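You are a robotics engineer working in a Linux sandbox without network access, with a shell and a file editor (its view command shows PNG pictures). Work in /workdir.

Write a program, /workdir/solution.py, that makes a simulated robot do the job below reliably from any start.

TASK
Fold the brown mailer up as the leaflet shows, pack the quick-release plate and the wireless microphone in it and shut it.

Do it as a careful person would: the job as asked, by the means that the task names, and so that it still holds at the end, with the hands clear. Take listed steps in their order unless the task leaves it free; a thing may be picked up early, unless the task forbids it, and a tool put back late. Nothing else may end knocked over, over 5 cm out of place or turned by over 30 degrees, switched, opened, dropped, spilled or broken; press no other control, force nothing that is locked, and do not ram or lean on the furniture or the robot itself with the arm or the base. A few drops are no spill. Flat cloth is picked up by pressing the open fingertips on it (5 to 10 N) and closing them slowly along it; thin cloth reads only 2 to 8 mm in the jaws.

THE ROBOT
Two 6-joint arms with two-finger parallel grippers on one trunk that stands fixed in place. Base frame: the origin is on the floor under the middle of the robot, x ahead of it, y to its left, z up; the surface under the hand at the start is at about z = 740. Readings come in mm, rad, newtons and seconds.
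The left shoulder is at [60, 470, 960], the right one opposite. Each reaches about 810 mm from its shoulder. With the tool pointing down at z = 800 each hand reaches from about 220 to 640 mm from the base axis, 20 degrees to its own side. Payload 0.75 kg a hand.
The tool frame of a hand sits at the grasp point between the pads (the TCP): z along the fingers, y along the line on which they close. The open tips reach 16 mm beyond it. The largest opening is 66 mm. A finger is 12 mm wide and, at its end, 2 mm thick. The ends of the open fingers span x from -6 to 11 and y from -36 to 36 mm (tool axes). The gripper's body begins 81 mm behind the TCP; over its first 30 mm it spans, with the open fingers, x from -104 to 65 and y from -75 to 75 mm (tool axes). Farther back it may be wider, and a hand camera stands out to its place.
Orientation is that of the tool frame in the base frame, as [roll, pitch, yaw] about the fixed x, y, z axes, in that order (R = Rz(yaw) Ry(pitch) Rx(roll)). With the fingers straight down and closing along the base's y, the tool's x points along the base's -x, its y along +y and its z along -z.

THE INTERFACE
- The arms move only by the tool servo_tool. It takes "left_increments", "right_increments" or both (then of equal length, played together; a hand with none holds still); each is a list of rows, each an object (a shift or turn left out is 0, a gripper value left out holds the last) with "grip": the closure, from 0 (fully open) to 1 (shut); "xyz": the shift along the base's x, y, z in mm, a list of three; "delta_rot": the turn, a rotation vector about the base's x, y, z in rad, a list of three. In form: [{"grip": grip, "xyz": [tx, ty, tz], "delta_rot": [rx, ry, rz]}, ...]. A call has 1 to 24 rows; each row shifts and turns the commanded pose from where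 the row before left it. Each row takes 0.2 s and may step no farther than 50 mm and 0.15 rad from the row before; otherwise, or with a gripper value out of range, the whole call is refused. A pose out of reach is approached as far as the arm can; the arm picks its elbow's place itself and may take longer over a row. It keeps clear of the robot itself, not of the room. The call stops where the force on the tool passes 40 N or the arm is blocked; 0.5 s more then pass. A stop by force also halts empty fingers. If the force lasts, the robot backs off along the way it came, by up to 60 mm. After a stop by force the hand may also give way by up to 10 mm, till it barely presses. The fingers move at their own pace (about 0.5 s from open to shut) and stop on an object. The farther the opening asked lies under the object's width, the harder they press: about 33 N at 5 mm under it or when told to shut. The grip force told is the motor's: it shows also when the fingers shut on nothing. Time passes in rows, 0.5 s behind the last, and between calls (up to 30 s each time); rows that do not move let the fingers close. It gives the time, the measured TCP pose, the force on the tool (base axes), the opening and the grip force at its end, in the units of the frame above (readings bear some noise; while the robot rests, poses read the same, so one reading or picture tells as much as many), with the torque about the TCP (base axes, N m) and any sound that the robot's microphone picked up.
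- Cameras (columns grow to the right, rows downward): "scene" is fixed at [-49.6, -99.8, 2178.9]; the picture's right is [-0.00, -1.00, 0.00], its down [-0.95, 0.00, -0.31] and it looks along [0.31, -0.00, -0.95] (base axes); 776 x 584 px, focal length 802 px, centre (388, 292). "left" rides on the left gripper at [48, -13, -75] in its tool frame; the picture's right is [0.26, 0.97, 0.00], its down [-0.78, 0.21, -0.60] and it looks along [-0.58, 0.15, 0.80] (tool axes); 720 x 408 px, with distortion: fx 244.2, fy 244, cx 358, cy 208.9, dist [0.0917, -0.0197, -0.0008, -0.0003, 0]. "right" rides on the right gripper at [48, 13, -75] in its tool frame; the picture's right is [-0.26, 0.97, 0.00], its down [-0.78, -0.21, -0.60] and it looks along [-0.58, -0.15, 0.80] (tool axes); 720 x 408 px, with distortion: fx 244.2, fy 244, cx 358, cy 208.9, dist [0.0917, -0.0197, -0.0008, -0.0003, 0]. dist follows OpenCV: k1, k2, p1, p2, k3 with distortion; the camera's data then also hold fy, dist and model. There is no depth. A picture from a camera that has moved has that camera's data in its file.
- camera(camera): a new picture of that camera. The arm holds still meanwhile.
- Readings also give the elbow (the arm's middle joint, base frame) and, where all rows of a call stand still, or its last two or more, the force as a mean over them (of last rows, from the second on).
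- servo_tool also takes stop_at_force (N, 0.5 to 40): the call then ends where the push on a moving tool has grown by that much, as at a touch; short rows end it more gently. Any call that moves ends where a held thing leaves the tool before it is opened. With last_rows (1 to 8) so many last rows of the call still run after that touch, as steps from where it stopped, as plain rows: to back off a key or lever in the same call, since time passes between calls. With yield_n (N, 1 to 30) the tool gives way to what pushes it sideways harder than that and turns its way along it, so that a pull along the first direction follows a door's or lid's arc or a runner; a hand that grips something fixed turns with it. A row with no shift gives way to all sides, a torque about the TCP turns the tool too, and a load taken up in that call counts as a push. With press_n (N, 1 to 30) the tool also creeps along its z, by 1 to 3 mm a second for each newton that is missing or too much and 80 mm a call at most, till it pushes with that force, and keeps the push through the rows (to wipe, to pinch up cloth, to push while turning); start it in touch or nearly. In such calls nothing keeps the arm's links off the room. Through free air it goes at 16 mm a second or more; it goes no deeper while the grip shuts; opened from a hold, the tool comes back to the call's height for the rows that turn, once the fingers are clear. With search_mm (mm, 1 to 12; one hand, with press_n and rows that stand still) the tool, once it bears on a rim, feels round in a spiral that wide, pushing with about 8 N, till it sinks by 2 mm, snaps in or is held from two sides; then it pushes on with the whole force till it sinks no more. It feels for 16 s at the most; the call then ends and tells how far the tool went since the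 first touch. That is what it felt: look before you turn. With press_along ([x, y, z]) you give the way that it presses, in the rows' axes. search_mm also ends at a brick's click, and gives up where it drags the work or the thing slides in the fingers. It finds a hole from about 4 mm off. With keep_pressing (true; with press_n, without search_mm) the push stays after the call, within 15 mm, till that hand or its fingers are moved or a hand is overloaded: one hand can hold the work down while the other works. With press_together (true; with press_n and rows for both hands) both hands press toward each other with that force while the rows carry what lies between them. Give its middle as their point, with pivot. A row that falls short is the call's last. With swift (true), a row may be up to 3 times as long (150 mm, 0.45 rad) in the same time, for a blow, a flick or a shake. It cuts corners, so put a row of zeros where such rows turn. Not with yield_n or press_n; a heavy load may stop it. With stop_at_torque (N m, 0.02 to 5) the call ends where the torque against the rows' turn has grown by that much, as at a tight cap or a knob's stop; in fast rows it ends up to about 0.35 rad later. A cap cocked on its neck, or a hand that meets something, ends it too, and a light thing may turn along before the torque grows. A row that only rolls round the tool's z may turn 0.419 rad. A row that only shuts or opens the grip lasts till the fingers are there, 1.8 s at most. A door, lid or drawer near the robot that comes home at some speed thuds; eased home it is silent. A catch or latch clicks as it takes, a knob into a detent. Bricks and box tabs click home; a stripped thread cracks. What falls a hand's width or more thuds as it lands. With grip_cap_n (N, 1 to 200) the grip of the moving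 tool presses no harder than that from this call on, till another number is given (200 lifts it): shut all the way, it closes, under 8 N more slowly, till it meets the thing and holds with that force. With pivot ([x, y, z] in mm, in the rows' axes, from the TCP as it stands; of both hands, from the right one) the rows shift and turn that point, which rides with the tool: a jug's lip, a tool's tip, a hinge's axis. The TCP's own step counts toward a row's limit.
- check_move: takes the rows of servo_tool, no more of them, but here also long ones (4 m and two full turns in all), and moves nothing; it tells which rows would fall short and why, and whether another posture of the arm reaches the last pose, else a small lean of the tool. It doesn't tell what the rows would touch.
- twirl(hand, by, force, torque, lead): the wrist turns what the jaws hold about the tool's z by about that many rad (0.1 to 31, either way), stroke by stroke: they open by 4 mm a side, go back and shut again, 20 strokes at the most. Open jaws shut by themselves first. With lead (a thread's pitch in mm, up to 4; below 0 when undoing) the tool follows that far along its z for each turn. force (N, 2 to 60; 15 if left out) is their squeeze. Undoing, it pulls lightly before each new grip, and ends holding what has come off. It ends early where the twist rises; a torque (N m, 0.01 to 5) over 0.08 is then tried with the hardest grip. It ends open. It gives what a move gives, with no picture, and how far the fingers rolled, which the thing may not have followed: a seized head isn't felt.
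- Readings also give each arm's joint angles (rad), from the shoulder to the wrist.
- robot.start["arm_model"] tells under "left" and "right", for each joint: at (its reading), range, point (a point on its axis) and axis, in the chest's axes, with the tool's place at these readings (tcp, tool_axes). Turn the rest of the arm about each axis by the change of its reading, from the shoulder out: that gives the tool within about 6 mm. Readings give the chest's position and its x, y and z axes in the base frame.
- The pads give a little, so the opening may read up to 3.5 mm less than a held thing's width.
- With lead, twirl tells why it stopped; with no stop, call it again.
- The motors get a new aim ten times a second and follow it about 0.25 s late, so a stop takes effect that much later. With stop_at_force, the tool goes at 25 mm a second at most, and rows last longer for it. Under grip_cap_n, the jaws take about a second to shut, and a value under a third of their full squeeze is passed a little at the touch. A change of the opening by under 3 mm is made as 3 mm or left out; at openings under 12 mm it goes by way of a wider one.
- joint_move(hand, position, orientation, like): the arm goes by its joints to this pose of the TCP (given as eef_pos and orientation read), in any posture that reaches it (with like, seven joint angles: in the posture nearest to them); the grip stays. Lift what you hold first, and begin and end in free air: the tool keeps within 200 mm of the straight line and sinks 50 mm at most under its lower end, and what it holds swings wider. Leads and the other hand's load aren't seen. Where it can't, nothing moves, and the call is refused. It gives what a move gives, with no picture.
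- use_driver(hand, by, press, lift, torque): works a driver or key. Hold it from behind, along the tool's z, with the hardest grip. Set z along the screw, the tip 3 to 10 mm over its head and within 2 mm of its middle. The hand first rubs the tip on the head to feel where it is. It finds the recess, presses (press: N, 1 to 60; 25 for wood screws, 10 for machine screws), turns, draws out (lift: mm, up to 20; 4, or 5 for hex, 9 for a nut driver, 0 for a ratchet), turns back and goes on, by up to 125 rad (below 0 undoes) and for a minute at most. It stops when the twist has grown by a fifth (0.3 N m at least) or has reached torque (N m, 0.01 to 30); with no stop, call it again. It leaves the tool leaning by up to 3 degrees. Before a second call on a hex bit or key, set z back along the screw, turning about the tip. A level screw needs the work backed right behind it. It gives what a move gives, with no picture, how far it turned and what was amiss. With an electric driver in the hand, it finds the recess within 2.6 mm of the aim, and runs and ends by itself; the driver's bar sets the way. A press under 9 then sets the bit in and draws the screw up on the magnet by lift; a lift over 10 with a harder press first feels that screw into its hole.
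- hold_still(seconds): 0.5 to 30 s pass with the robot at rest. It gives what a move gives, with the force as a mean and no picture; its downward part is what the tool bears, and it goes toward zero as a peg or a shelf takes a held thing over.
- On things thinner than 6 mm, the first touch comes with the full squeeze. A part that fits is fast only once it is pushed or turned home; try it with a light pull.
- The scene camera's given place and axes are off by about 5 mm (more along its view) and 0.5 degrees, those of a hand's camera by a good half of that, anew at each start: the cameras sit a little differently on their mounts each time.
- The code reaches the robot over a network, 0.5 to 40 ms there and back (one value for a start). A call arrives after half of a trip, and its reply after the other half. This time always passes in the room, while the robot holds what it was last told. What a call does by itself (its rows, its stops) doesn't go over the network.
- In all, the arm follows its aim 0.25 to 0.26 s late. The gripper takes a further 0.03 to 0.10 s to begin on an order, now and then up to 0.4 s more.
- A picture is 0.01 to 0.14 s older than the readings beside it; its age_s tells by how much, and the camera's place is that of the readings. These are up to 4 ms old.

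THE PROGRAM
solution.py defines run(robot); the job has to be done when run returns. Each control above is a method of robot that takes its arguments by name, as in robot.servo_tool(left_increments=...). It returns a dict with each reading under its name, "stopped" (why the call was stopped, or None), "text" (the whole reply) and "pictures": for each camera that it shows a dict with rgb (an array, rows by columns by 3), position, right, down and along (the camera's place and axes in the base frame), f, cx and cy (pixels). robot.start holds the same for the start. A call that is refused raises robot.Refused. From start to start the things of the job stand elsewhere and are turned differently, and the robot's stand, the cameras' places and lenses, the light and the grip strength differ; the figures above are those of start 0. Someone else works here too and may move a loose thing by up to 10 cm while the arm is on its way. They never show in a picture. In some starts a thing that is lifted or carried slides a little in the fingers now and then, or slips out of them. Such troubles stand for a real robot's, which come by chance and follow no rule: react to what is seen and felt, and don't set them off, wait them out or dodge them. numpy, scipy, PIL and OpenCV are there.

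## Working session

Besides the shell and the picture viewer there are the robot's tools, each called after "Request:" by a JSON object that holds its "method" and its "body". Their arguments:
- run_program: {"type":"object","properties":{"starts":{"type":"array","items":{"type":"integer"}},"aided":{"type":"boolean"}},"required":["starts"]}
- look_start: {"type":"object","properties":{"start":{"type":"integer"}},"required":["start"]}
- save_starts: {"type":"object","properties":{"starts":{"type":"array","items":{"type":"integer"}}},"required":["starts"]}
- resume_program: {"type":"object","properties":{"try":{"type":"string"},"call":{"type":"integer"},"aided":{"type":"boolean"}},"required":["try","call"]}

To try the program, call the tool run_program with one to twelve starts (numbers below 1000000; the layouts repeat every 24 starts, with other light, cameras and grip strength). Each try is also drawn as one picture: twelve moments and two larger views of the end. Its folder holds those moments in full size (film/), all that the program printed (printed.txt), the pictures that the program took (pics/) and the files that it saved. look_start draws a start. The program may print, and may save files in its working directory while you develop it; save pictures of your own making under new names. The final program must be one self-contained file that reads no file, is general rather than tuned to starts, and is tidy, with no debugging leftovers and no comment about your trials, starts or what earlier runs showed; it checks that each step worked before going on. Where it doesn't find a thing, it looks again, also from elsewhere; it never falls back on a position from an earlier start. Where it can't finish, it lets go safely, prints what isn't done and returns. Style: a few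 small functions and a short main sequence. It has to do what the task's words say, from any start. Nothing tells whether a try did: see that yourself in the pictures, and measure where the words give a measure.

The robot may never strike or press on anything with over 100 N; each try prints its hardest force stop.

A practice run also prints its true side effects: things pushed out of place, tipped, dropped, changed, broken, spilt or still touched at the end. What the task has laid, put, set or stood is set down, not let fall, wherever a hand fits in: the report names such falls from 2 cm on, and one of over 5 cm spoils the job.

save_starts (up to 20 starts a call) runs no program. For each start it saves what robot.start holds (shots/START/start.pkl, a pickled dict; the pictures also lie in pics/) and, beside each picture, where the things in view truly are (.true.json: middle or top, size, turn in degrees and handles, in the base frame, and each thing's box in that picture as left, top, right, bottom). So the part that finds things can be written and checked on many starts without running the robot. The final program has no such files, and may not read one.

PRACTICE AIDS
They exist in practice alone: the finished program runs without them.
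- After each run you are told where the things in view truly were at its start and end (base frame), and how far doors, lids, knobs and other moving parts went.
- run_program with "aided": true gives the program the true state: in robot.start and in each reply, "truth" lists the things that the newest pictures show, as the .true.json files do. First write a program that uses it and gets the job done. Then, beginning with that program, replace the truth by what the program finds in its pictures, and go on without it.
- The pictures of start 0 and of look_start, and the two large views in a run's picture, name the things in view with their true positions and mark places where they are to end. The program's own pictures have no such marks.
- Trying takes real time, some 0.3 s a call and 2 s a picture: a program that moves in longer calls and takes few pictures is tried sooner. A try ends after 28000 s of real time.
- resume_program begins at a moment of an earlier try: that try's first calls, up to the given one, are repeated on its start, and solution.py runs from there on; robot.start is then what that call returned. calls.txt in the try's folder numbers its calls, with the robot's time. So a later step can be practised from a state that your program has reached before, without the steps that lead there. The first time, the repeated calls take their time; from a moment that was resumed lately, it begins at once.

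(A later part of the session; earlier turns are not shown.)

```bash
cd /workdir && cat src/c_*.py src/d_*.py
```

```text
# ---------------------------------------------------------------- things

Panel = namedtuple("Panel", "parent hinge axis outline")
Aim = namedtuple("Aim", "tip axes gap finger push", defaults=(0, 0, NONE))


def mirrored(half):
    return half + [(-u, v) for u, v in half[::-1] if u]


def slab(width, length):
    return {"base": Panel(None, NONE, X, mirrored([(width / 2, length / 2), (width / 2, -length / 2)]))}


def mailer_panels():
    """The flat blank, with u to the right and v toward the lid. Outlines run clockwise."""
    panels = slab(196.4, 123)
    panels["front"] = Panel("base", -61.5 * Y, -X, mirrored([(95, -61.5), (95, -124.3), (10, -124.3), (7, -117.2), (0, -114.3)]))
    panels["back"] = Panel("base", 61.5 * Y, X, mirrored([(95, 124.5), (95, 61.5)]))
    panels["lid"] = Panel("back", 124.5 * Y, X, mirrored([(87.3, 244.3), (87.3, 124.5)]))
    panels["tuck"] = Panel("lid", 244.3 * Y, X, mirrored([(61, 301.7), (69, 300), (75.5, 295.5), (79.8, 289), (81.3, 281), (81.3, 244.3)]))
    ear = [(95, 124), (128, 120), (151.5, 106), (151.5, 68), (148.5, 65.3), (95, 65.3)]
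    wing = [(87.3, 237.3), (140.2, 219), (140.2, 176), (130, 161.5), (120.5, 150), (108.5, 137), (98, 130), (87.3, 127)]
    inner = [(168, 59), (228, 55), (228, 45), (231, 43), (231, 23), (228, 21)]
    for side, out in (("left ", -1), ("right ", 1)):
        for name, parent, outline in (
                ("front ear", "front", [(u, -v) for u, v in ear[::-1]]), ("back ear", "back", ear), ("wing", "lid", wing),
                ("outer", "base", [(98.2, 63.5), (161.3, 63.5), (161.3, -63.5), (98.2, -63.5)]),
                ("top", side + "outer", [(161.3, 59), (168, 59), (168, -59), (161.3, -59)]),
                ("inner", side + "top", inner + [(u, -v) for u, v in inner[::-1]])):
            panels[side + name] = Panel(parent, out * outline[0][0] * X, -out * Y, [(out * u, v) for u, v in outline[::out]])
    return panels


def edge_samples(outline, spacing=6):
    """Points along an outline, each with the direction of its edge."""
    corners = np.c_[outline, np.zeros(len(outline))]
    for a, b in zip(corners, np.roll(corners, -1, axis=0)):
        length = np.linalg.norm(b - a)
        count = int(max(1, (length - 4) / spacing)) * (length > 7)
        for k in range(count):
            yield a + unit(b - a) * (2 + (length - 4) * (k + 0.5) / count), unit(b - a)


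def card_contrast(step):
    return step @ [0.83, 0.67, -1.25]


def blue_contrast(step):
    return step @ [-0.5, 0, 0.5]


def dark_contrast(step):
    return step @ [-0.2, -0.2, -0.2]


class Thing:
    """Flat panels hinged to each other, and where and how they are believed to lie.

    `contrast` tells how much a step in log colour, from outside to inside, looks like the thing's outline.
    `marks` are the outlines of pale patches printed on its top, `plains` those of plain patches beside them.
    """

    def __init__(self, name, panels, thickness, contrast, marks=(), plains=()):
        self.name, self.panels, self.thickness, self.contrast = name, panels, thickness, contrast
        self.marks, self.plains, self.pose, self.misses = marks, plains, np.zeros(3), []
        self.folds = dict.fromkeys(panels, 0.0)
        samples = [(k, *sample) for k, panel in enumerate(panels.values()) for sample in edge_samples(panel.outline)]
        samples += [(0, point + Z * thickness / 2, -along) for mark in marks for point, along in edge_samples(mark)]
        self.owners, self.samples, self.tangents = map(np.array, zip(*samples))
        self.printed = self.samples[:, 2] > 0
        self.chart = np.full((640, 640), -1, np.int16)
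        for k, panel in enumerate(panels.values()):
            cv2.fillPoly(self.chart, [np.int32(16 * (np.array(panel.outline) + 320))], k, shift=4)

    def frames(self):
        """For each panel, the turn and the shift that take it from the flat to where it is."""
        frames = {None: (rotation(self.pose[2] * Z), np.r_[self.pose[:2], TABLE + self.thickness / 2])}
        for name, panel in self.panels.items():
            axes, origin = frames[panel.parent]
            folded = axes @ turn(panel.axis, self.folds[name])
            frames[name] = folded, origin + (axes - folded) @ panel.hinge
        return tuple(map(np.array, zip(*list(frames.values())[1:])))

    def points(self):
        axes, origins = self.frames()
        return np.einsum("nij,nj->ni", axes[self.owners], self.samples) + origins[self.owners]

    def first_hits(self, eye, points):
        """Which panel (or -1) the rays from the eye through the points meet first, and how far beyond the points."""
        axes, origins = self.frames()
        starts, rays = np.einsum("ki,kij->kj", eye - origins, axes)[:, None], unit(points - eye) @ axes
        depths = -starts[..., 2] / (rays[..., 2] + 1e-9)
        u, v, _ = np.clip(starts + depths[..., None] * rays + 320.5, 0, 639).astype(int).transpose(2, 0, 1)
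        depths[(self.chart[v, u] != np.arange(len(axes))[:, None]) | (depths < 0)] = np.inf
        nearest = depths.min(axis=0)
        return np.where(np.isinf(nearest), -1, depths.argmin(axis=0)), nearest - np.linalg.norm(points - eye, axis=1)

    def edges(self, eye):
        """The samples that lie on edges seen from the eye: their numbers, places and directions, and which are outline."""
        (axes, origins), points = self.frames(), self.points()
        normals = axes[self.owners, :, 2]
        tangents = np.einsum("nij,nj->ni", axes[self.owners], self.tangents)
        outward, rays = np.cross(normals, tangents), unit(points - eye)
        facing = np.sum(rays * normals, axis=1, keepdims=True)
        across = unit(np.cross(rays, tangents)) * np.sign(facing)
        rims = points + normals * (np.sign(np.sum(across * normals, axis=1)) * ~self.printed)[:, None] * self.thickness / 2
        behind, depth = self.first_hits(eye, rims + 2 * across)
        parallel, apart = (np.abs(np.sum(axes[behind, :, 2] * v, axis=1)) for v in (normals, points - origins[behind]))
        flush = (behind >= 0) & (parallel > 0.96) & (apart < 8)
        seen = (self.first_hits(eye, points - 2 * outward)[0] == self.owners) & (depth > -6) & ~flush & (np.abs(facing[:, 0]) > 0.1)
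        seen |= self.printed
        return np.flatnonzero(seen), rims[seen], tangents[seen], across[seen], ((behind < 0) | self.printed)[seen]

    def paths(self, hands, *aims, pose=None):
        """Turns aims for the right fingertips, in the thing's frame, into paths. The left hand mirrors them."""
        x, y, yaw = self.pose if pose is None else pose

        def reach(aim, side):
            frame = rotation(yaw * Z) * [-side, 1, 1]
            place = aim.tip - aim.axes @ [4, aim.finger * aim.gap / 2, 16]
            return Pose(frame @ place + [x, y, TABLE], frame @ aim.axes * [1, -side, 1], aim.gap, frame @ aim.push)
        return {hand: [reach(aim, SIDE[hand]) for aim in aims] for hand in HANDS if hand in hands}


def make_things():
    marks = [mirrored([(17, -14.5), (17, -19.5)]), mirrored([(16, 21), (16, 9)])]
    plains = [mirrored([(20, 4), (20, -9)]), *([(u - 3, 24), (u + 3, 24), (u + 3, -24), (u - 3, -24)] for u in (-26, 26))]
    return (Thing("the mailer", mailer_panels(), 3, card_contrast),
            {"left": Thing("the quick-release plate", slab(50, 90), 17, blue_contrast),
             "right": Thing("the microphone", slab(46, 50), 18, dark_contrast, marks, plains)})


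# ---------------------------------------------------------------- seeing

FINGERS = ([(0, 105), (295, 125), (300, 170), (190, 385), (150, 408), (0, 408)],
           [(425, 165), (460, 160), (600, 245), (720, 262), (720, 408), (465, 408)])
GRIPPER = [(0, 0, 0, 15), (0, 35, -10, 25), (0, -35, -10, 25), (0, 40, -50, 35), (0, -40, -50, 35), (0, 50, -90, 35),
           (0, -50, -90, 35), (45, 0, -85, 28), (0, 0, -125, 50), (-80, 0, -125, 42), (0, 0, -175, 42)]

PLATFORM = 180, 830
CELL = 2.5
GRID = np.stack(np.meshgrid(np.arange(20, 860, CELL), np.arange(-650, 650, CELL)), axis=-1)

Edges = namedtuple("Edges", "numbers pixels normals strength")


class Post:
    """The fixed camera and its calibrated errors."""

    sizes = np.array([6, 6, 12, 0.01, 0.01, 0.01])

    def __init__(self, picture):
        self.place, self.axes, self.errors = picture["position"], camera_axes(picture), np.zeros(6)

    def camera_pose(self, _, errors):
        return self.place + self.axes @ errors[:3], self.axes @ rotation(errors[3:])


def arm_balls(arm, q):
    """Balls (x, y, z, radius) that cover an arm."""
    points, (place, axes), gripper = arm.forward(q)[2], arm.tool_pose(q), np.array(GRIPPER, float)
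    links = np.r_[np.linspace(points[1], points[2], 8), np.linspace(points[2], points[4], 8)]
    return np.r_[np.c_[links, np.full(len(links), 48)], np.c_[gripper[:, :3] @ axes.T + place, gripper[:, 3]]]


class View:
    """A picture, where its camera truly is and what the robot hides in it. Hand pictures need open jaws."""

    def __init__(self, rig, camera):
        self.picture = picture = rig.robot.camera(camera=camera)["pictures"][camera]
        smooth = cv2.GaussianBlur(picture["rgb"].astype(np.float32), (0, 0), 0.7)
        self.colour = 0.9 * np.log(smooth + 12) - 0.3 * np.log(272 - smooth)
        self.hidden = np.pad(np.zeros(np.subtract(self.colour.shape[:2], 6), np.uint8), 3, constant_values=1)
        self.balls = np.concatenate([arm_balls(arm, arm.q) for hand, arm in rig.arms.items() if hand != camera])
        self.mount, self.q, self.nudge = rig.arms.get(camera, rig.post), None, np.zeros(6)
        if camera in HANDS:
            tool = camera_axes(picture) @ self.mount.lens[1].T
            self.q = self.mount.inverse(picture["position"] - tool @ self.mount.lens[0], tool, self.mount.q)[0]
            for outline in FINGERS:
                cv2.fillPoly(self.hidden, [np.int32([(360 + SIDE[camera] * (x - 360), y) for x, y in outline])], 1)
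        self.reset()

    def reset(self):
        self.calibrated, self.nudge[:] = self.mount.camera_pose(self.q, self.mount.errors), 0

    def pose(self):
        return self.calibrated[0] + self.nudge[:3], rotation(self.nudge[3:]) @ self.calibrated[1]

    def project(self, points):
        (eye, axes), lens = self.pose(), self.picture
        local = (points - eye) @ axes
        x, y = (local[:, :2] / np.maximum(local[:, 2], 0.4 * np.linalg.norm(local, axis=1))[:, None]).T
        k1, k2, p1, p2, k3 = lens.get("dist", np.zeros(5))
        r = x * x + y * y
        gain = 1 + r * (k1 + r * (k2 + r * k3))
        x, y = x * gain + 2 * p1 * x * y + p2 * (r + 2 * x * x), y * gain + p1 * (r + 2 * y * y) + 2 * p2 * x * y
        return np.c_[lens["cx"] + lens["f"] * x, lens["cy"] + lens.get("fy", lens["f"]) * y]

    def shows(self, points):
        """Which points lie in the picture with no part of the robot before them."""
        eye, axes = self.pose()
        rays, centres = unit(points - eye), self.balls[:, :3] - eye
        along = np.clip(rays @ centres.T, 0, np.linalg.norm(points - eye, axis=1)[:, None])
        clear = np.sum(centres ** 2, axis=1) - 2 * along * (rays @ centres.T) + along ** 2 > self.balls[:, 3] ** 2
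        past_platform = blend(points[:, 0], eye[0], (PLATFORM[1] - points[:, 2]) / (eye[2] - points[:, 2])) > PLATFORM[0]
        return clear.all(axis=1) & past_platform & (rays @ axes[:, 2] > 0.45) & ~self.hides(self.project(points))

    def hides(self, pixels):
        x, y = np.clip(pixels + 0.5, 0, np.subtract(self.hidden.shape[::-1], 1)).astype(int).T
        return self.hidden[y, x].T > 0

    def read(self, pixels):
        return cv2.remap(self.colour, pixels.astype(np.float32), None, cv2.INTER_LINEAR, borderMode=cv2.BORDER_REPLICATE)

    def edges(self, thing, reach):
        """How much the picture looks like the thing's edges, each half pixel up to `reach` from where they should be."""
        numbers, rims, tangents, across, outline = thing.edges(self.pose()[0])
        shown = self.shows(rims) if len(rims) else np.zeros(0, bool)
        if not shown.any():
            return Edges(numbers[shown], np.zeros((0, 2)), np.zeros((0, 2)), np.zeros((0, 4 * reach + 1)))
        pixels = self.project(rims[shown])
        along = unit(self.project((rims + tangents)[shown]) - pixels)
        normals = along[:, ::-1] * [1, -1]
        normals *= np.sign(np.sum((self.project((rims + across)[shown]) - pixels) * normals, axis=1))[:, None]
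        line = pixels[:, None] + normals[:, None] * np.arange(-reach - 3, reach + 3.1, 0.5)[:, None]
        colours = sum(self.read(line + k * along[:, None]) for k in (-1, 0, 1)) / 3
        steps = -8 * gaussian_filter1d(colours, 2, axis=1, order=1)
        strength = np.where(outline[shown, None], thing.contrast(steps), 0.6 * np.abs(steps[..., 1]))
        strength[cv2.dilate(np.uint8(self.hides(line)), np.ones((1, 7))) > 0] = 0
        return Edges(numbers[shown], pixels, normals, np.clip(strength[:, 6:-6], 0, None))


def edge_system(views, thing, knobs, reach):
    """The edge strengths of all views, and how many pixels each edge moves when a knob is turned by its size."""
    edges = [view.edges(thing, reach) for view in views]

    def positions():
        points = thing.points()
        return np.concatenate([np.sum(view.project(points[e.numbers]) * e.normals, axis=1) for view, e in zip(views, edges)])
    before, columns = positions(), []
    for values, key, size in knobs:
        values[key] += size / 100
        columns.append(100 * (positions() - before))
        values[key] -= size / 100
    return np.concatenate([e.strength for e in edges]), np.array(columns).T


def turn_knobs(knobs, amounts):
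    for (values, key, size), amount in zip(knobs, amounts):
        values[key] += size * amount
    return amounts


def search(views, thing, knobs, reach=45):
    """Turns the knobs, by up to a few of their sizes, to where the most edges fall on the model's."""
    strength, motion = edge_system(views, thing, knobs, reach)
    if not len(strength):
        return np.zeros(len(knobs))
    strength = np.pad(np.minimum(cv2.dilate(strength, np.ones((1, 7))), 0.25), ((0, 0), (1, 1)))
    random = np.random.default_rng(0)
    tries = 0.7 * random.normal(size=(3000, len(knobs)))
    for _ in range(8):
        columns = np.clip(np.rint(2 * (tries @ motion.T + reach)) + 1, 0, 4 * reach + 2).astype(int)
        scores = strength[np.arange(len(motion)), columns].sum(axis=1) - 0.15 * np.sum(tries ** 2, axis=1)
        best = tries[np.argsort(-scores)[:60]]
        a, b, c = best[random.integers(60, size=(3, 1200))]
        tries = np.r_[best, a + (b - c) / 2 + 0.02 * random.normal(size=a.shape)]
    return turn_knobs(knobs, best[0])


def refine(views, thing, knobs, turned=0):
    """Settles the knobs on the nearest edges. Returns each sample's support (0 to 1) and the information on the knobs."""
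    turned = turned + np.zeros(len(knobs))
    for spread in (4, 3, 2, 1.5, 1.2, 1):
        reach = int(3 * spread)
        strength, motion = edge_system(views, thing, knobs, reach)
        offsets = np.linspace(-reach, reach, 4 * reach + 1)[1:-1]
        before, middle, after = strength[:, :-2], strength[:, 1:-1], strength[:, 2:]
        merit = ((middle >= before) & (middle > after)) * np.minimum(middle, 0.3) * np.exp(-(offsets / spread) ** 2 / 4.5)
        peak = np.arange(len(merit)), merit.argmax(axis=1)
        misses = offsets[peak[1]] + np.clip((before - after) / (before - 2 * middle + after - 1e-9), -1, 1)[peak] / 4
        weights = (merit[peak] > 0) * np.clip((middle[peak] - 0.04) / 0.12, 0, 1) / (1 + (misses / spread) ** 2) ** 2
        information = motion.T @ (motion * weights[:, None]) + np.eye(len(knobs))
        turned += turn_knobs(knobs, np.linalg.solve(information, motion.T @ (weights * misses) - turned))
    return weights, information


def from_above(views, height):
    """Each picture laid onto the grid at a height over the table, and which of the grid's points it shows."""
    points = np.c_[GRID.reshape(-1, 2), np.full(GRID.size // 2, TABLE + height)]
    for view in views:
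        shown = view.shows(points) & (unit(points - view.pose()[0])[:, 2] < -0.35)
        yield view.read(view.project(points).reshape(GRID.shape)), cv2.erode(np.uint8(shown).reshape(GRID.shape[:2]), disc(5))


def disc(radius):
    return cv2.getStructuringElement(cv2.MORPH_ELLIPSE, (2 * round(radius / CELL) + 1,) * 2)


def outline_scores(views, thing, tolerance, yaws):
    """How well the outline of a flat thing shows, for each yaw and each point of the grid."""
    maps, cover = np.zeros((16, *GRID.shape[:2]), np.float32), 1
    for colour, shown in from_above(views, thing.thickness / 2):
        by_y, by_x = np.gradient(cv2.GaussianBlur(colour, (0, 0), 0.8), CELL, axis=(0, 1))
        for k in range(16):
            strength = thing.contrast(-9 * (cos(22.5 * k) * by_x + sin(22.5 * k) * by_y))
            maps[k] += cv2.dilate(np.float32(shown * np.clip(strength, 0, 0.25)), disc(tolerance)) * shown
        cover += shown
    thing.pose[:] = 0
    _, rims, _, across, outline = thing.edges(1e5 * Z)
    rims, facings = rims[outline][::2, :2] / CELL, np.degrees(np.arctan2(across[:, 1], across[:, 0]))[outline][::2]
    margin = int(np.linalg.norm(rims, axis=1).max()) + 1
    maps = np.pad(maps / cover, ((0, 0), (margin, margin), (margin, margin)))
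    for yaw in yaws:
        corners = margin + np.rint(rims @ turn(Z, yaw)[:2, :2].T).astype(int)
        yield sum(maps[round((facing + yaw) / 22.5) % 16, j:j + cover.shape[0], i:i + cover.shape[1]]
                  for (i, j), facing in zip(corners, facings))


def print_scores(views, thing, yaws):
    """How well the pale marks on a thing's top stand out, for each yaw and each point of the grid."""
    pale, cover = 0, 1
    for colour, shown in from_above(views, thing.thickness):
        pale += shown * np.minimum(cv2.morphologyEx(colour.mean(axis=2), cv2.MORPH_TOPHAT, disc(9)), 0.25)
        cover += shown

    def mean(patch, yaw):
        inside = cv2.fillPoly(np.zeros((41, 41), np.float32), [np.int32(16 * (20 + patch @ turn(Z, yaw)[:2, :2].T / CELL))], 1, shift=4)
        return cv2.filter2D(pale / cover, -1, inside / inside.sum())
    for yaw in yaws:
        plain = np.max([mean(patch, yaw) for patch in thing.plains], axis=0)
        yield np.sqrt(np.prod([np.maximum(mean(mark, yaw) - plain, 0) for mark in thing.marks], axis=0))


def places(views, thing, tolerance, count):
    """The best scores of a flat thing anywhere on the table, each with its pose."""
    yaws = np.linspace(-180, 180, max(36, int(np.abs(thing.samples).max() / 3)), endpoint=False)
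    scores = np.array(list(outline_scores(views, thing, tolerance, yaws)))
    if thing.marks:
        scores *= 0.02 + np.array(list(print_scores(views, thing, yaws)))
    for _ in range(count):
        k, j, i = np.unravel_index(scores.argmax(), scores.shape)
        yield scores[k, j, i], np.r_[GRID[j, i], np.radians(yaws[k])]
        scores[:, np.linalg.norm(GRID - GRID[j, i], axis=2) < 50] = 0


def sightings(views, blank, doubt):
    """Where each camera is by its own picture of the flat blank, and the weights of that finding."""
    sizes = doubt * np.repeat([15, 0.05], 3)
    for view in views:
        knobs = [(view.nudge, k, size) for k, size in enumerate(sizes)]
        support, information = refine([view], blank, knobs, search([view], blank, knobs))
        if support.sum() > max(25, 0.35 * len(support)):
            spread = np.linalg.inv(information) * np.outer(sizes, sizes) + np.diag(np.repeat([0.4, 0.0015], 3) ** 2)
            yield view, *view.pose(), np.linalg.cholesky(np.linalg.inv(spread)).T


def calibrate(rig, views, blank):
    """Finds the errors of arms and cameras, and the blank's place, that explain all pictures together."""
    mounts = [*rig.arms.values(), rig.post]
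    sizes = np.concatenate([mount.sizes for mount in mounts] + [(50, 50, 0.2)])
    cuts = np.cumsum([len(mount.sizes) for mount in mounts])
    x = before = np.concatenate([mount.errors for mount in mounts] + [NONE]) / sizes
    prior = block_diag(np.eye(cuts[-1]) if rig.certainty is None else rig.certainty, np.eye(3))

    def misfits(x):
        *errors, moved = np.split(x * sizes, cuts)
        back, centre = rotation(-moved[2] * Z), np.r_[blank.pose[:2], TABLE]
        yield prior @ (x - before)
        for view, place, axes, weight in found:
            p, r = view.mount.camera_pose(view.q, errors[mounts.index(view.mount)])
            miss = weight @ np.r_[back @ (p - centre - moved * [1, 1, 0]) + centre - place, turn_between(axes, back @ r)]
            yield miss * np.sqrt(np.log1p(miss @ miss / 24) / (miss @ miss / 24 + 1e-12))
    for doubt in (1, 0.3):
        found = list(sightings(views, blank, doubt))
        result = least_squares(lambda x: np.concatenate(list(misfits(x))), x, method="lm", ftol=1e-4)
        *errors, moved = np.split(result.x * sizes, cuts)
        blank.pose += moved
        x = np.r_[result.x[:-3], NONE]
        for mount, part in zip(mounts, errors):
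            mount.errors = part
        for view in views:
            view.reset()
    for arm in rig.arms.values():
        arm.rise = 0.0
        arm.rest_at(arm.q, arm.goal.gap, arm.way)
    rig.certainty = np.linalg.cholesky(np.linalg.inv(np.linalg.inv(result.jac.T @ result.jac)[:-3, :-3])).T
    return [sighting[0] for sighting, miss in zip(found, result.fun[len(x):].reshape(-1, 6)) if miss @ miss < 16]


def pose_knobs(thing, shift, spin):
    return [(thing.pose, k, size) for k, size in enumerate((shift, shift, spin))]


def share(weights):
    return weights.sum() / (len(weights) + 10)


def fit(views, thing, shift, spin, others=()):
    """Moves a thing onto its edges near where it is believed to lie. Returns the share of them that show."""
    knobs = pose_knobs(thing, shift, spin)
    search(views, thing, knobs, 30)
    return share(refine(views, thing, pose_knobs(thing, shift / 2, spin / 2) + list(others))[0])


def locate(views, item, avoid):
    """Finds an item anywhere on the table but at the places to avoid."""
    fits = [(0, *item.pose)]
    for score, item.pose[:] in list(places(views, item, 6, 3 + len(avoid))):
        if all(np.linalg.norm((item.pose - place)[:2]) > 45 for place in avoid):
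            fits.append((score * fit(views, item, 10, 0.15), *item.pose))
    item.pose[:] = max(fits)[1:]


def agreement(view, thing):
    """The share of the thing's edges that one picture shows about where they should be."""
    strength = view.edges(thing, 3).strength
    return np.sum(strength.max(axis=1) > 0.08) / (len(strength) + 3)


def support(views, thing):
    """The evidence for the thing as it is believed to lie: edges that show count for it, missing ones against."""
    strength = np.concatenate([view.edges(thing, 2).strength for view in views]) * np.exp(-np.linspace(-1, 1, 9) ** 2 / 2)
    return np.sum(np.clip(strength.max(axis=1) / 0.16, 0, 1) - 0.4)


def scan(views, box, name, angles):
    """Sets one fold to the angle that the pictures support best."""
    scores = []
    for angle in angles:
        box.folds[name] = angle
        scores.append(support(views, box))
    box.folds[name] = angles[np.argmax(scores)]


def roam(view, thing):
    """Poses that one picture suggests for a thing that has been pushed and turned a good way."""
    for thing.pose[:] in thing.pose + np.outer(np.linspace(-0.75, 0.75, 7), Z):
        for shift in (45, 15):
            search([view], thing, pose_knobs(thing, shift, 0.07), 70)
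        yield thing.pose.copy()


def track(views, box, changed):
    """Follows the mailer's place and folds. The changed folds are looked for over their whole range."""
    folds = [(box.folds, name, 3) for name in box.panels if name != "base" and "top" not in name]
    if fit(views, box, 12, 0.05, folds) < 0.35:
        candidates = [box.pose.copy(), *roam(views[-1], box), *(pose for _, pose in places(views, box, 12, 2))]
        box.pose[:] = max((fit(views, box, 12, 0.05), *box.pose) for box.pose[:] in candidates)[1:]
    for name in changed:
        scan(views, box, name, np.arange(0, 121, 2.0))
    nudges = [(view.nudge, k, size) for view in views for k, size in enumerate(np.repeat([0.7, 0.002], 3))]
    return share(refine(views, box, pose_knobs(box, 5, 0.02) + folds + nudges)[0])
```

```bash
cd /workdir && sed -n 1,400p src/e_steps.py
```

```text
# ---------------------------------------------------------------- looking about

SURVEY = [(1.0, 0.1, 1.7, 0.0, 1.8, -0.4), (0.3, 0.0, 1.6, -0.3, 1.5, -1.6), (0.6, 0.3, 1.6, -0.5, 1.1, -0.8),
          (0.5, -0.3, 1.9, 0.4, 1.6, 0.1), (0.8, 0.0, 1.8, -0.3, 1.7, 0.6), (0.2, 0.5, 1.2, 0.4, 1.2, 1.6)]
CLOSE_UPS = [(0.9, 0.7, 1.2, -0.1, 1.4, -0.7), (1.2, 0.8, 1.4, -1.6, 1.1, -1.9), (0.8, 0.3, 2.0, 0.7, 0.3, 0.3),
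             (0.4, -0.5, 2.4, 1.3, 0.4, 0.1), (0.2, 0.4, 2.3, 2.0, 1.6, -0.3), (0.1, 0.2, 2.5, 1.9, 1.3, 0.8),
             (1.1, 0.8, 1.0, 0.1, 1.1, 2.4), (0.6, 1.0, 0.8, 0.9, 1.3, 1.9)]
LOOKS = [(0.4, 0.0, 2.1, 1.0, 1.0, -0.6), (0.6, 0.5, 1.1, 0.3, 1.7, -1.3)]
STANDBY = (0.4, 0.0, 2.2, 0.0, 1.0, 0.4)


def tour(rig, postures):
    """Pictures from each hand in each of the postures, and one from the fixed camera."""
    views = []
    for hand in HANDS:
        for q in postures:
            rig.swing(hand, np.array(q))
            views.append(View(rig, hand))
        rig.swing(hand, np.array(STANDBY))
    return views + [View(rig, "scene")]


def survey(rig, box, items):
    """Finds the blank, calibrates the robot on it and finds the items."""
    rig.rest()
    views = []
    for postures in (SURVEY, LOOKS):
        views += tour(rig, postures)
        _, box.pose[:] = next(places(views, box, 12, 1))
        if len(calibrate(rig, views, box)) >= 6:
            locate(views, items["left"], [])
            locate(views, items["right"], [items["left"].pose])
            return
    raise Snag("the flat mailer is not to be seen")


def look(rig, box, angles, shapes=({},)):
    """Brings the model of the mailer up to date, its other folds as in the shape that fits best.

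    Returns by how much the folds fall short of the angles expected.
    """
    views, pose, folds = [], box.pose.copy(), box.folds
    for postures in (LOOKS, SURVEY):
        views += tour(rig, postures)
        findings = []
        for shape in shapes:
            box.pose[:], box.folds = pose, {**folds, **angles, **shape}
            if track(views, box, angles) > 0.25:
                findings.append((support(views, box), box.pose.copy(), box.folds))
        if findings:
            _, box.pose[:], box.folds = max(findings, key=lambda finding: finding[0])
            return max((angle - box.folds[name] for name, angle in angles.items()), default=0)
    raise Snag("the mailer is not to be seen")


def attempt(rig, action, *arguments):
    """Runs an action and backs off if it snags. Tells whether it ran to its end."""
    try:
        action(rig, *arguments)
    except Snag as snag:
        print("Backing off:", snag)
        rig.withdraw()
        return False
    return True


def fold(rig, box, action, angles):
    """Repeats an action until a look shows the folds at their angles."""
    for _ in range(3):
        attempt(rig, action, box)
        if look(rig, box, angles) < 10:
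            return
    raise Snag("the card does not stay folded")


# ---------------------------------------------------------------- sliding the blank

UPRIGHT = tool_axes(-Z, -X)
SPOTS = {work: np.array([x, 0, -np.pi / 2]) for work, x in (("back", 320), ("front", 432), ("packing", 400))}
TURNING_SPOT = np.array([390, 30])
FOLDING_X, SHUTTING_X = 395, 378


def other(hand):
    return HANDS[hand == "left"]


def leaning(inward, nod=0):
    return turn(Y, inward) @ turn(X, nod) @ UPRIGHT


def backed(aim, distance):
    return aim._replace(tip=aim.tip - distance * aim.axes[:, 2])


def placed(pose, point):
    return pose[:2] + rotation(pose[2] * Z)[:2, :2] @ point


def drag(rig, box, goal):
    """Presses a fingertip of each hand on the flat card, and slides and turns the mailer in one stroke."""
    spin = wrap(goal[2] - box.pose[2])

    def fingers(z, shifted, turned):
        middle = blend(placed(box.pose, spot), placed(goal, spot), shifted)
        return box.paths(HANDS, Aim((130, 0, z), leaning(6)), pose=(*middle, spin * (turned - 0.5) - np.pi / 2))

    def awkwardness(spot):
        stance = np.array([*placed(box.pose, spot), -spin / 2 - np.pi / 2])
        tips = np.array([(*placed(stance, point), TABLE) for point in product((-142, -118, 118, 142), (-12, 12))])
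        return np.linalg.norm(stance[:2] - (350, 0)) + 500 * np.any(np.abs(box.first_hits(1e4 * Z, tips)[1]) > 8)
    spot = min(product(range(-80, 81, 10), range(-30, -20 if box.folds["back"] > 20 else 90, 10)), key=awkwardness)
    way = [fingers(3, *progress) for progress in [(0, 0)] + [(1.08, t) for t in np.linspace(0, 1.1, 5)]]
    rig.enter({hand: fingers(70, 0, 0)[hand] + way[-1][hand] for hand in HANDS})
    rig.touch({hand: fingers(25, 0, 0)[hand] + way[0][hand] for hand in HANDS})
    paths = {hand: [way[0][hand][0]._replace(push=-10 * Z)] for hand in HANDS}
    for hand, (a, b) in product(HANDS, zip(way, way[1:])):
        shift = b[hand][0].place - a[hand][0].place
        push = 5.5 * shift / max(10, np.linalg.norm(shift)) - 10 * Z
        paths[hand] += [a[hand][0]._replace(push=push), b[hand][0]._replace(push=push)]
    rig.move({hand: paths[hand] + way[-1][hand] + fingers(70, 1.08, 1.1)[hand] for hand in HANDS}, step=9)
    rig.rest()
    box.pose[:] = goal


def square(rig, box, goal, slack=1, slide=drag):
    """Slides the mailer into place. A large turn is made in parts, on a spot with room for it."""
    for _ in range(12):
        spin = wrap(goal[2] - box.pose[2])
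        if np.all(np.abs([*(box.pose - goal)[:2], spin]) < slack * np.array([7, 6, 0.035])):
            return
        yaw = box.pose[2] + spin / (1 + abs(spin) // 0.87)
        attempt(rig, slide, box, goal if abs(spin) < 0.87 else np.r_[placed(np.r_[TURNING_SPOT, yaw], (0, -55)), yaw])
        look(rig, box, {})
    raise Snag("the mailer does not slide into place")


def line_up(rig, box):
    """Lays the blank straight before the robot and calibrates the arms on it in their working postures."""
    square(rig, box, SPOTS["back"])
    calibrate(rig, tour(rig, LOOKS + CLOSE_UPS), box)


# ---------------------------------------------------------------- walls and ears

WALLS = {"front": -1, "back": 1}


def both_sides(name, angle):
    return {f"{hand} {name}": angle for hand in HANDS}


def pry(rig, box, hinge, edge, v, angle):
    """Squeezes two opposite flat flaps by their edges, lifts them and bends them up."""
    def at(u, z, lean=2):
        return Aim((u, v, z), leaning(lean))

    def arc(angle, wider=0):
        radius = edge - hinge - np.interp(angle, (10, 40), (8, 10)) + wider
        return at(hinge + radius * cos(angle), 1.5 + radius * sin(angle), 2 + 0.4 * angle)
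    rig.enter(box.paths(HANDS, at(edge + 25, 90), arc(angle)))
    rig.touch(box.paths(HANDS, at(edge + 12, 25), at(edge + 10, 0)))
    rig.move(box.paths(HANDS, at(edge + 10, -1), at(edge - 4, -0.5)), step=4)
    rig.move(box.paths(HANDS, *map(arc, np.linspace(6, angle, 8))), step=8)
    rig.move(box.paths(HANDS, arc(0.6 * angle, 14), arc(0.3 * angle, 32), at(edge + 35, 40), at(edge + 35, 100)))
    rig.rest()


def pry_ears(rig, box, wall):
    pry(rig, box, 95, 151.5, 88 * WALLS[wall], 50)


def pry_inner_walls(rig, box):
    pry(rig, box, 168, 228, 0, 60)


def on_ear(wall, wall_angle, ear_angle, up, along):
    """A point on the right ear of a wall, and the directions up the wall, along the ear and out of its face."""
    side = WALLS[wall]
    upward, inward = cos(wall_angle) * side * Y + sin(wall_angle) * Z, cos(wall_angle) * Z - sin(wall_angle) * side * Y
    lengthwise, face = cos(ear_angle) * X + sin(ear_angle) * inward, sin(ear_angle) * X - cos(ear_angle) * inward
    return np.array([95, 61.5 * side, 1.5]) + up * upward + along * lengthwise, upward, lengthwise, face


def bend_ears(rig, box, wall):
    """Slips a finger under each lifted ear of a wall, pinches the ears and bends them up."""
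    def pinch(angle, gap=0):
        tip, _, lengthwise, face = on_ear(wall, 0, angle, 24, 34)
        return Aim(tip, tool_axes(-lengthwise, -face), gap)
    around = pinch(43, 50)
    before = around._replace(tip=around.tip + (25, 0, 3))
    rig.enter(box.paths(HANDS, backed(before, 60), around, pinch(90)))
    rig.move(box.paths(HANDS, before, around), step=8)
    rig.pinch(box.paths(HANDS, pinch(43)))
    rig.move(box.paths(HANDS, *map(pinch, (56, 72, 90, 90, 70, 52)), pinch(46, 30), backed(pinch(46, 30), 70)))
    rig.rest()


def roll_wall(rig, box, wall):
    """Pinches both raised ears, rolls their wall far enough over for it to stay up and draws the mailer home by them."""
    def pinch(angle, ear, press=0, gap=0):
        tip, upward, lengthwise, face = on_ear(wall, angle, ear, 26, 20)
        slant = np.interp(angle, (22, 60), (22, 30))
        return Aim(tip, tool_axes(-cos(slant) * lengthwise - sin(slant) * upward, -WALLS[wall] * face), gap, 0, -press * Z)
    first = pinch(22, 42)
    near, around = (first._replace(tip=on_ear(wall, 0, ear, 26, 20)[0], gap=34) for ear in (48, 52))
    bend = [pinch(angle, ear, 3) for angle, ear in ((35, 34), (48, 24), (60, 15), (75, 7.5), (90, 0), (105, -5), (120, -10), (130, -14), (140, -17))]
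    back = [pinch(angle, ear, 2) for angle, ear in ((125, -12), (110, -6), (95, 0), (80, 0), (68, 0))]
    rig.enter(box.paths(HANDS, backed(near, 90), first, *bend))
    rig.move(box.paths(HANDS, backed(near, 45), around))
    rig.pinch(box.paths(HANDS, first))
    rig.move(box.paths(HANDS, *bend))
    rig.move(box.paths(HANDS, *back))
    box.pose[0] = min(box.pose[0], FOLDING_X)
    rig.move(box.paths(HANDS, pinch(68, 0, 1), pinch(68, 0, gap=30), backed(pinch(68, 0, gap=30), 70)))
    rig.rest()


def raise_wall(rig, box, wall):
    """Bends up the ears of a wall to serve as handles, and raises the wall by them."""
    ears = partial(both_sides, wall + " ear")
    stages = ((33, roll_wall, {wall: 65, **ears(0)}), (11, bend_ears, ears(43)), (-90, pry_ears, ears(22)))
    for slack in (1, 2, 2, 2) * 2:
        square(rig, box, SPOTS[wall], slack)
        action, angles = next(stage for least, *stage in stages if min(box.folds[ear] for ear in ears(0)) > least)
        attempt(rig, action, box, wall)
        look(rig, box, angles)
        if box.folds[wall] > 45:
            return
    raise Snag("the wall does not stay up")


def on_floor(u, z, press=0):
    return Aim((u, 0, z), turn(Y, 18) @ tool_axes(-Z, Y), JAWS, 0, -press * Z)


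def hold_floor(rig, box, hand, u):
    rig.enter(box.paths(hand, on_floor(u, 110), on_floor(u, 3)))
    rig.move(box.paths(hand, on_floor(u, 20), on_floor(u, 3), on_floor(u, 3, 18)), step=16)


def free_floor(rig, box, hand, u):
    rig.move(box.paths(hand, on_floor(u, 3), on_floor(u, 130)), step=25)
    rig.rest(hand)


def fold_ears(rig, box, hand):
    """Pushes the two ears of one side in, well past square, while the other hand holds the floor down."""
    def at(wall, angle, push=0, along=44, up=28, off=8):
        tip, _, _, face = on_ear(wall, box.folds[wall], angle, up, along)
        heading = -20 if wall == "back" else np.interp(angle, (20, 110, 150), (-6, 0, 12))
        behind = cos(heading) * X + sin(heading) * Y + 1.1 * Z
        return Aim(tip + off * face, tool_axes(-behind, np.cross(Z, behind)), 0, 0, -push * face)
    hold_floor(rig, box, other(hand), -8)
    rig.enter(box.paths(hand, at("front", 0, along=90, up=70, off=20), *(at(wall, angle) for wall in WALLS for angle in (0, 170))))
    approaches = {"front": [at("front", 0, along=70, up=40, off=27)],
                  "back": [at("back", 0, along=100, up=50, off=-40), at("back", 0, along=82, up=35, off=27)]}
    for wall, approach in approaches.items():
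        rig.move(box.paths(hand, *approach, at(wall, 0, off=27)), step=25)
        rig.move(box.paths(hand, *(at(wall, angle, 2.5, up=np.interp(angle, (90, 150), (28, 10))) for angle in range(10, 171, 20))))
        rig.move(box.paths(hand, *(at(wall, angle, up=10) for angle in (145, 120, 100, 80)),
                           at(wall, 76, up=14, off=20), at(wall, 72, off=45)), step=16)
    rig.move(box.paths(hand, at("back", 70, off=60), at("back", 70, up=90, off=120)), step=25)
    rig.rest(hand)
    free_floor(rig, box, other(hand), -8)


# ---------------------------------------------------------------- side walls

TURNING_DOWN = (67, 45, 0, 36, 7, 260), (68, 32, 0, 34, 4), (69, 21, 0, 33, 2)


def on_side(u, z, lean, gap=0, push=0, way=270, v=-3):
    """The inner fingertip at the right side wall, pushing along a direction in the plane of u and z."""
    axes = leaning(lean, np.interp(lean, (0, 12, 25, 45), (26, 23, 8, 0)))
    return Aim((u, v, z), axes, gap, 1, push * (cos(way) * X + sin(way) * Z))


def on_rim(z, gap=0, press=0, lean=-3, u=95):
    return Aim((u, -6, z), leaning(lean, 26), gap, 0, -press * Z)


def on_crest(z, press=0):
    """The shut fingertips with their blunt edge across the rolled wall."""
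    return Aim((95, -3, z), turn(Z, 20) @ turn(X, 26) @ tool_axes(-Z, Y), 0, 0, -press * Z)


def under(outer, inner, along, push=0, off=3):
    """The fingertips under the inner wall of a side with these folds, so far along from the top strip."""
    slope = outer + inner
    u = 98.2 + 69.8 * cos(outer) + along * cos(slope) + off * sin(slope)
    z = 1.5 + 69.8 * sin(outer) + along * sin(slope) - off * cos(slope)
    return on_side(u, z, 45, 0, push, slope + 90, -6)


def raise_side(rig, box, hand):
    """Gets a fingertip under the lifted inner wall and pushes the whole side upright."""
    up = [(0, 35, 46, 1, 8), (10, 48, 42, 3, 4), (25, 50, 38, 3), (45, 50, 36, 3), (65, 52, 34, 3), (80, 54, 33, 4), (90, 55, 32, 6)]
    rig.enter(box.paths(hand, under(0, 40, 110, off=30), under(0, 27, 60, off=20), under(*up[-1]), on_side(67, 45, 0), on_rim(15), on_crest(68)))
    rig.move(box.paths(hand, under(0, 21, 80, off=16), under(0, 21, 60, off=14), under(0, 21, 48, off=11)), step=16)
    rig.move(box.paths(hand, *starmap(under, up)), step=8)


def on_ears(u, z, gap, press=0):
    axes = tool_axes(-cos(24) * X - sin(24) * Z, -Y)
    return Aim(np.array([u, 1 + gap / 16, z]) - axes @ [10, 0, -21], axes, gap, 0, -press * Z)


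def clamp_ears(rig, box, hand):
    """Presses the ears of one side down with the open jaws, which stands the front and back walls up."""
    rig.enter(box.paths(hand, on_ears(130, 120, JAWS), on_ears(100, 66, JAWS), on_ears(96, 52, 0)))
    rig.move(box.paths(hand, on_ears(100, 80, JAWS), on_ears(100, 66, JAWS), on_ears(100, 65, JAWS, 8)))
    rig.move(box.paths(hand, on_ears(98, 59, 40, 11), on_ears(96, 52, 14, 14), on_ears(96, 51, 8, 14)), squeeze=5.3)


def free_ears(rig, box, hand):
    rig.move(box.paths(hand, on_ears(96, 56, 8), on_ears(100, 85, 8), on_ears(130, 130, 8)), step=16)
    rig.rest(hand)


def roll_over(rig, box, hand):
    """Sets the finger close to the top strip, so that both of its creases give, and rolls the inner wall over."""
    def go(*stages, aim=on_side, **pace):
        rig.move(box.paths(hand, *starmap(aim, stages)), **pace)
    go((75, 40, 33), (55, 30, 33), (35, 24, 33), (35, 24, 9), aim=under)
    go((47, 24, 9), (60, 26, 9, 2), (75, 29, 9, 3), (90, 33, 9, 4), aim=under, step=6)
    go((94, 79, 15, 0, 4, 205), (94, 79, 15, 44, 4, 205), step=6, squeeze=4)
    go((90, 77, 15, 44, 15, 215), (85, 73, 12, 44, 22, 226), step=2.5)
    go((80, 68, 8, 44, 18, 232), (72, 58, 4, 40, 11, 245), *TURNING_DOWN, step=5)


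def roll_again(rig, box, hand):
    """Sweeps a rolled side that has sprung open upright with the outer finger, and turns it down with the inner one."""
    def behind(outer, lean, gap=JAWS, push=0, off=2):
        tip, inward = (98.2 + 48 * cos(outer) + off, -3, 48 * sin(outer)), cos(outer) * Z - sin(outer) * X
        return Aim(tip, leaning(lean, 27 - lean / 2.5), gap, -1, push * inward)
    outer = min(box.folds[hand + " outer"], 85)
    way = [behind(outer, 50, off=12), behind(outer, 50), behind(90, 35, push=5), behind(90, 20, 50, 5), behind(90, 5, 40)]
    way += starmap(on_side, TURNING_DOWN)
    rig.enter(box.paths(hand, behind(outer, 50, off=55), *way, on_rim(15), on_crest(68)))
    rig.move(box.paths(hand, *way), step=6)


def close_side(rig, box, hand):
    """Pinches the rolled wall shut, in several bites if its tabs drag on the floor."""
    for z in (20, 15, 15, 15):
        rig.move(box.paths(hand, on_side(80, z, 0, 21), on_rim(z, 10), *[on_rim(z)] * 3), step=5, squeeze=4)
        if 6 < rig.width(hand) < 14:
            return
    raise Snag("the side has not rolled over")


def clicked(rig):
    return rig.heard.count("click") >= 2


def seat_tabs(rig, box, hand):
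    """Draws the tabs of the rolled wall into their slots, and presses on its top unless both have clicked."""
    def go(*aims, **pace):
        rig.move(box.paths(hand, *aims), **pace)
    for cap in (8, 14):
        close_side(rig, box, hand)
        go(on_rim(19, 0, 8), *(on_rim(z, 0, 12) for z in (18, 17, 14, 11)), cap=cap)
        go(*[on_rim(14, 0, 10, 0)] * 3, cap=200)
        if clicked(rig):
            break
    go(on_rim(14, lean=0), on_rim(14, 33, lean=0), on_rim(88, 33, lean=0), step=20, squeeze=8)
    if not clicked(rig):
        go(on_crest(88), on_crest(69), on_crest(68, 24), on_crest(68, 24), on_crest(69), on_crest(88), step=5)


def straddle(rig, box, hands):
    rig.enter(box.paths(hands, on_rim(110, 33, lean=0), on_rim(14, lean=0), on_crest(68)))
    rig.move(box.paths(hands, on_rim(16, 33, lean=0)), step=16)


def hold_sides(rig, box, hands):
    straddle(rig, box, hands)
    rig.pinch(box.paths(hands, on_rim(16, lean=0)))


def free_sides(rig, box, hands):
    rig.move(box.paths(hands, on_rim(14, lean=0), on_rim(14, 33, lean=0), on_rim(100, 33, lean=0)), step=20, squeeze=8)
    rig.rest()


def slide_box(rig, box, goal):
    """Slides the box by its locked sides."""
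    hold_sides(rig, box, HANDS)
    for box.pose[:] in np.linspace(box.pose, goal, 5)[1:]:
        rig.move(box.paths(HANDS, on_rim(16, lean=0)))
    free_sides(rig, box, HANDS)


def seat_again(rig, box, hand):
    straddle(rig, box, hand)
    seat_tabs(rig, box, hand)
    rig.rest(hand)
```

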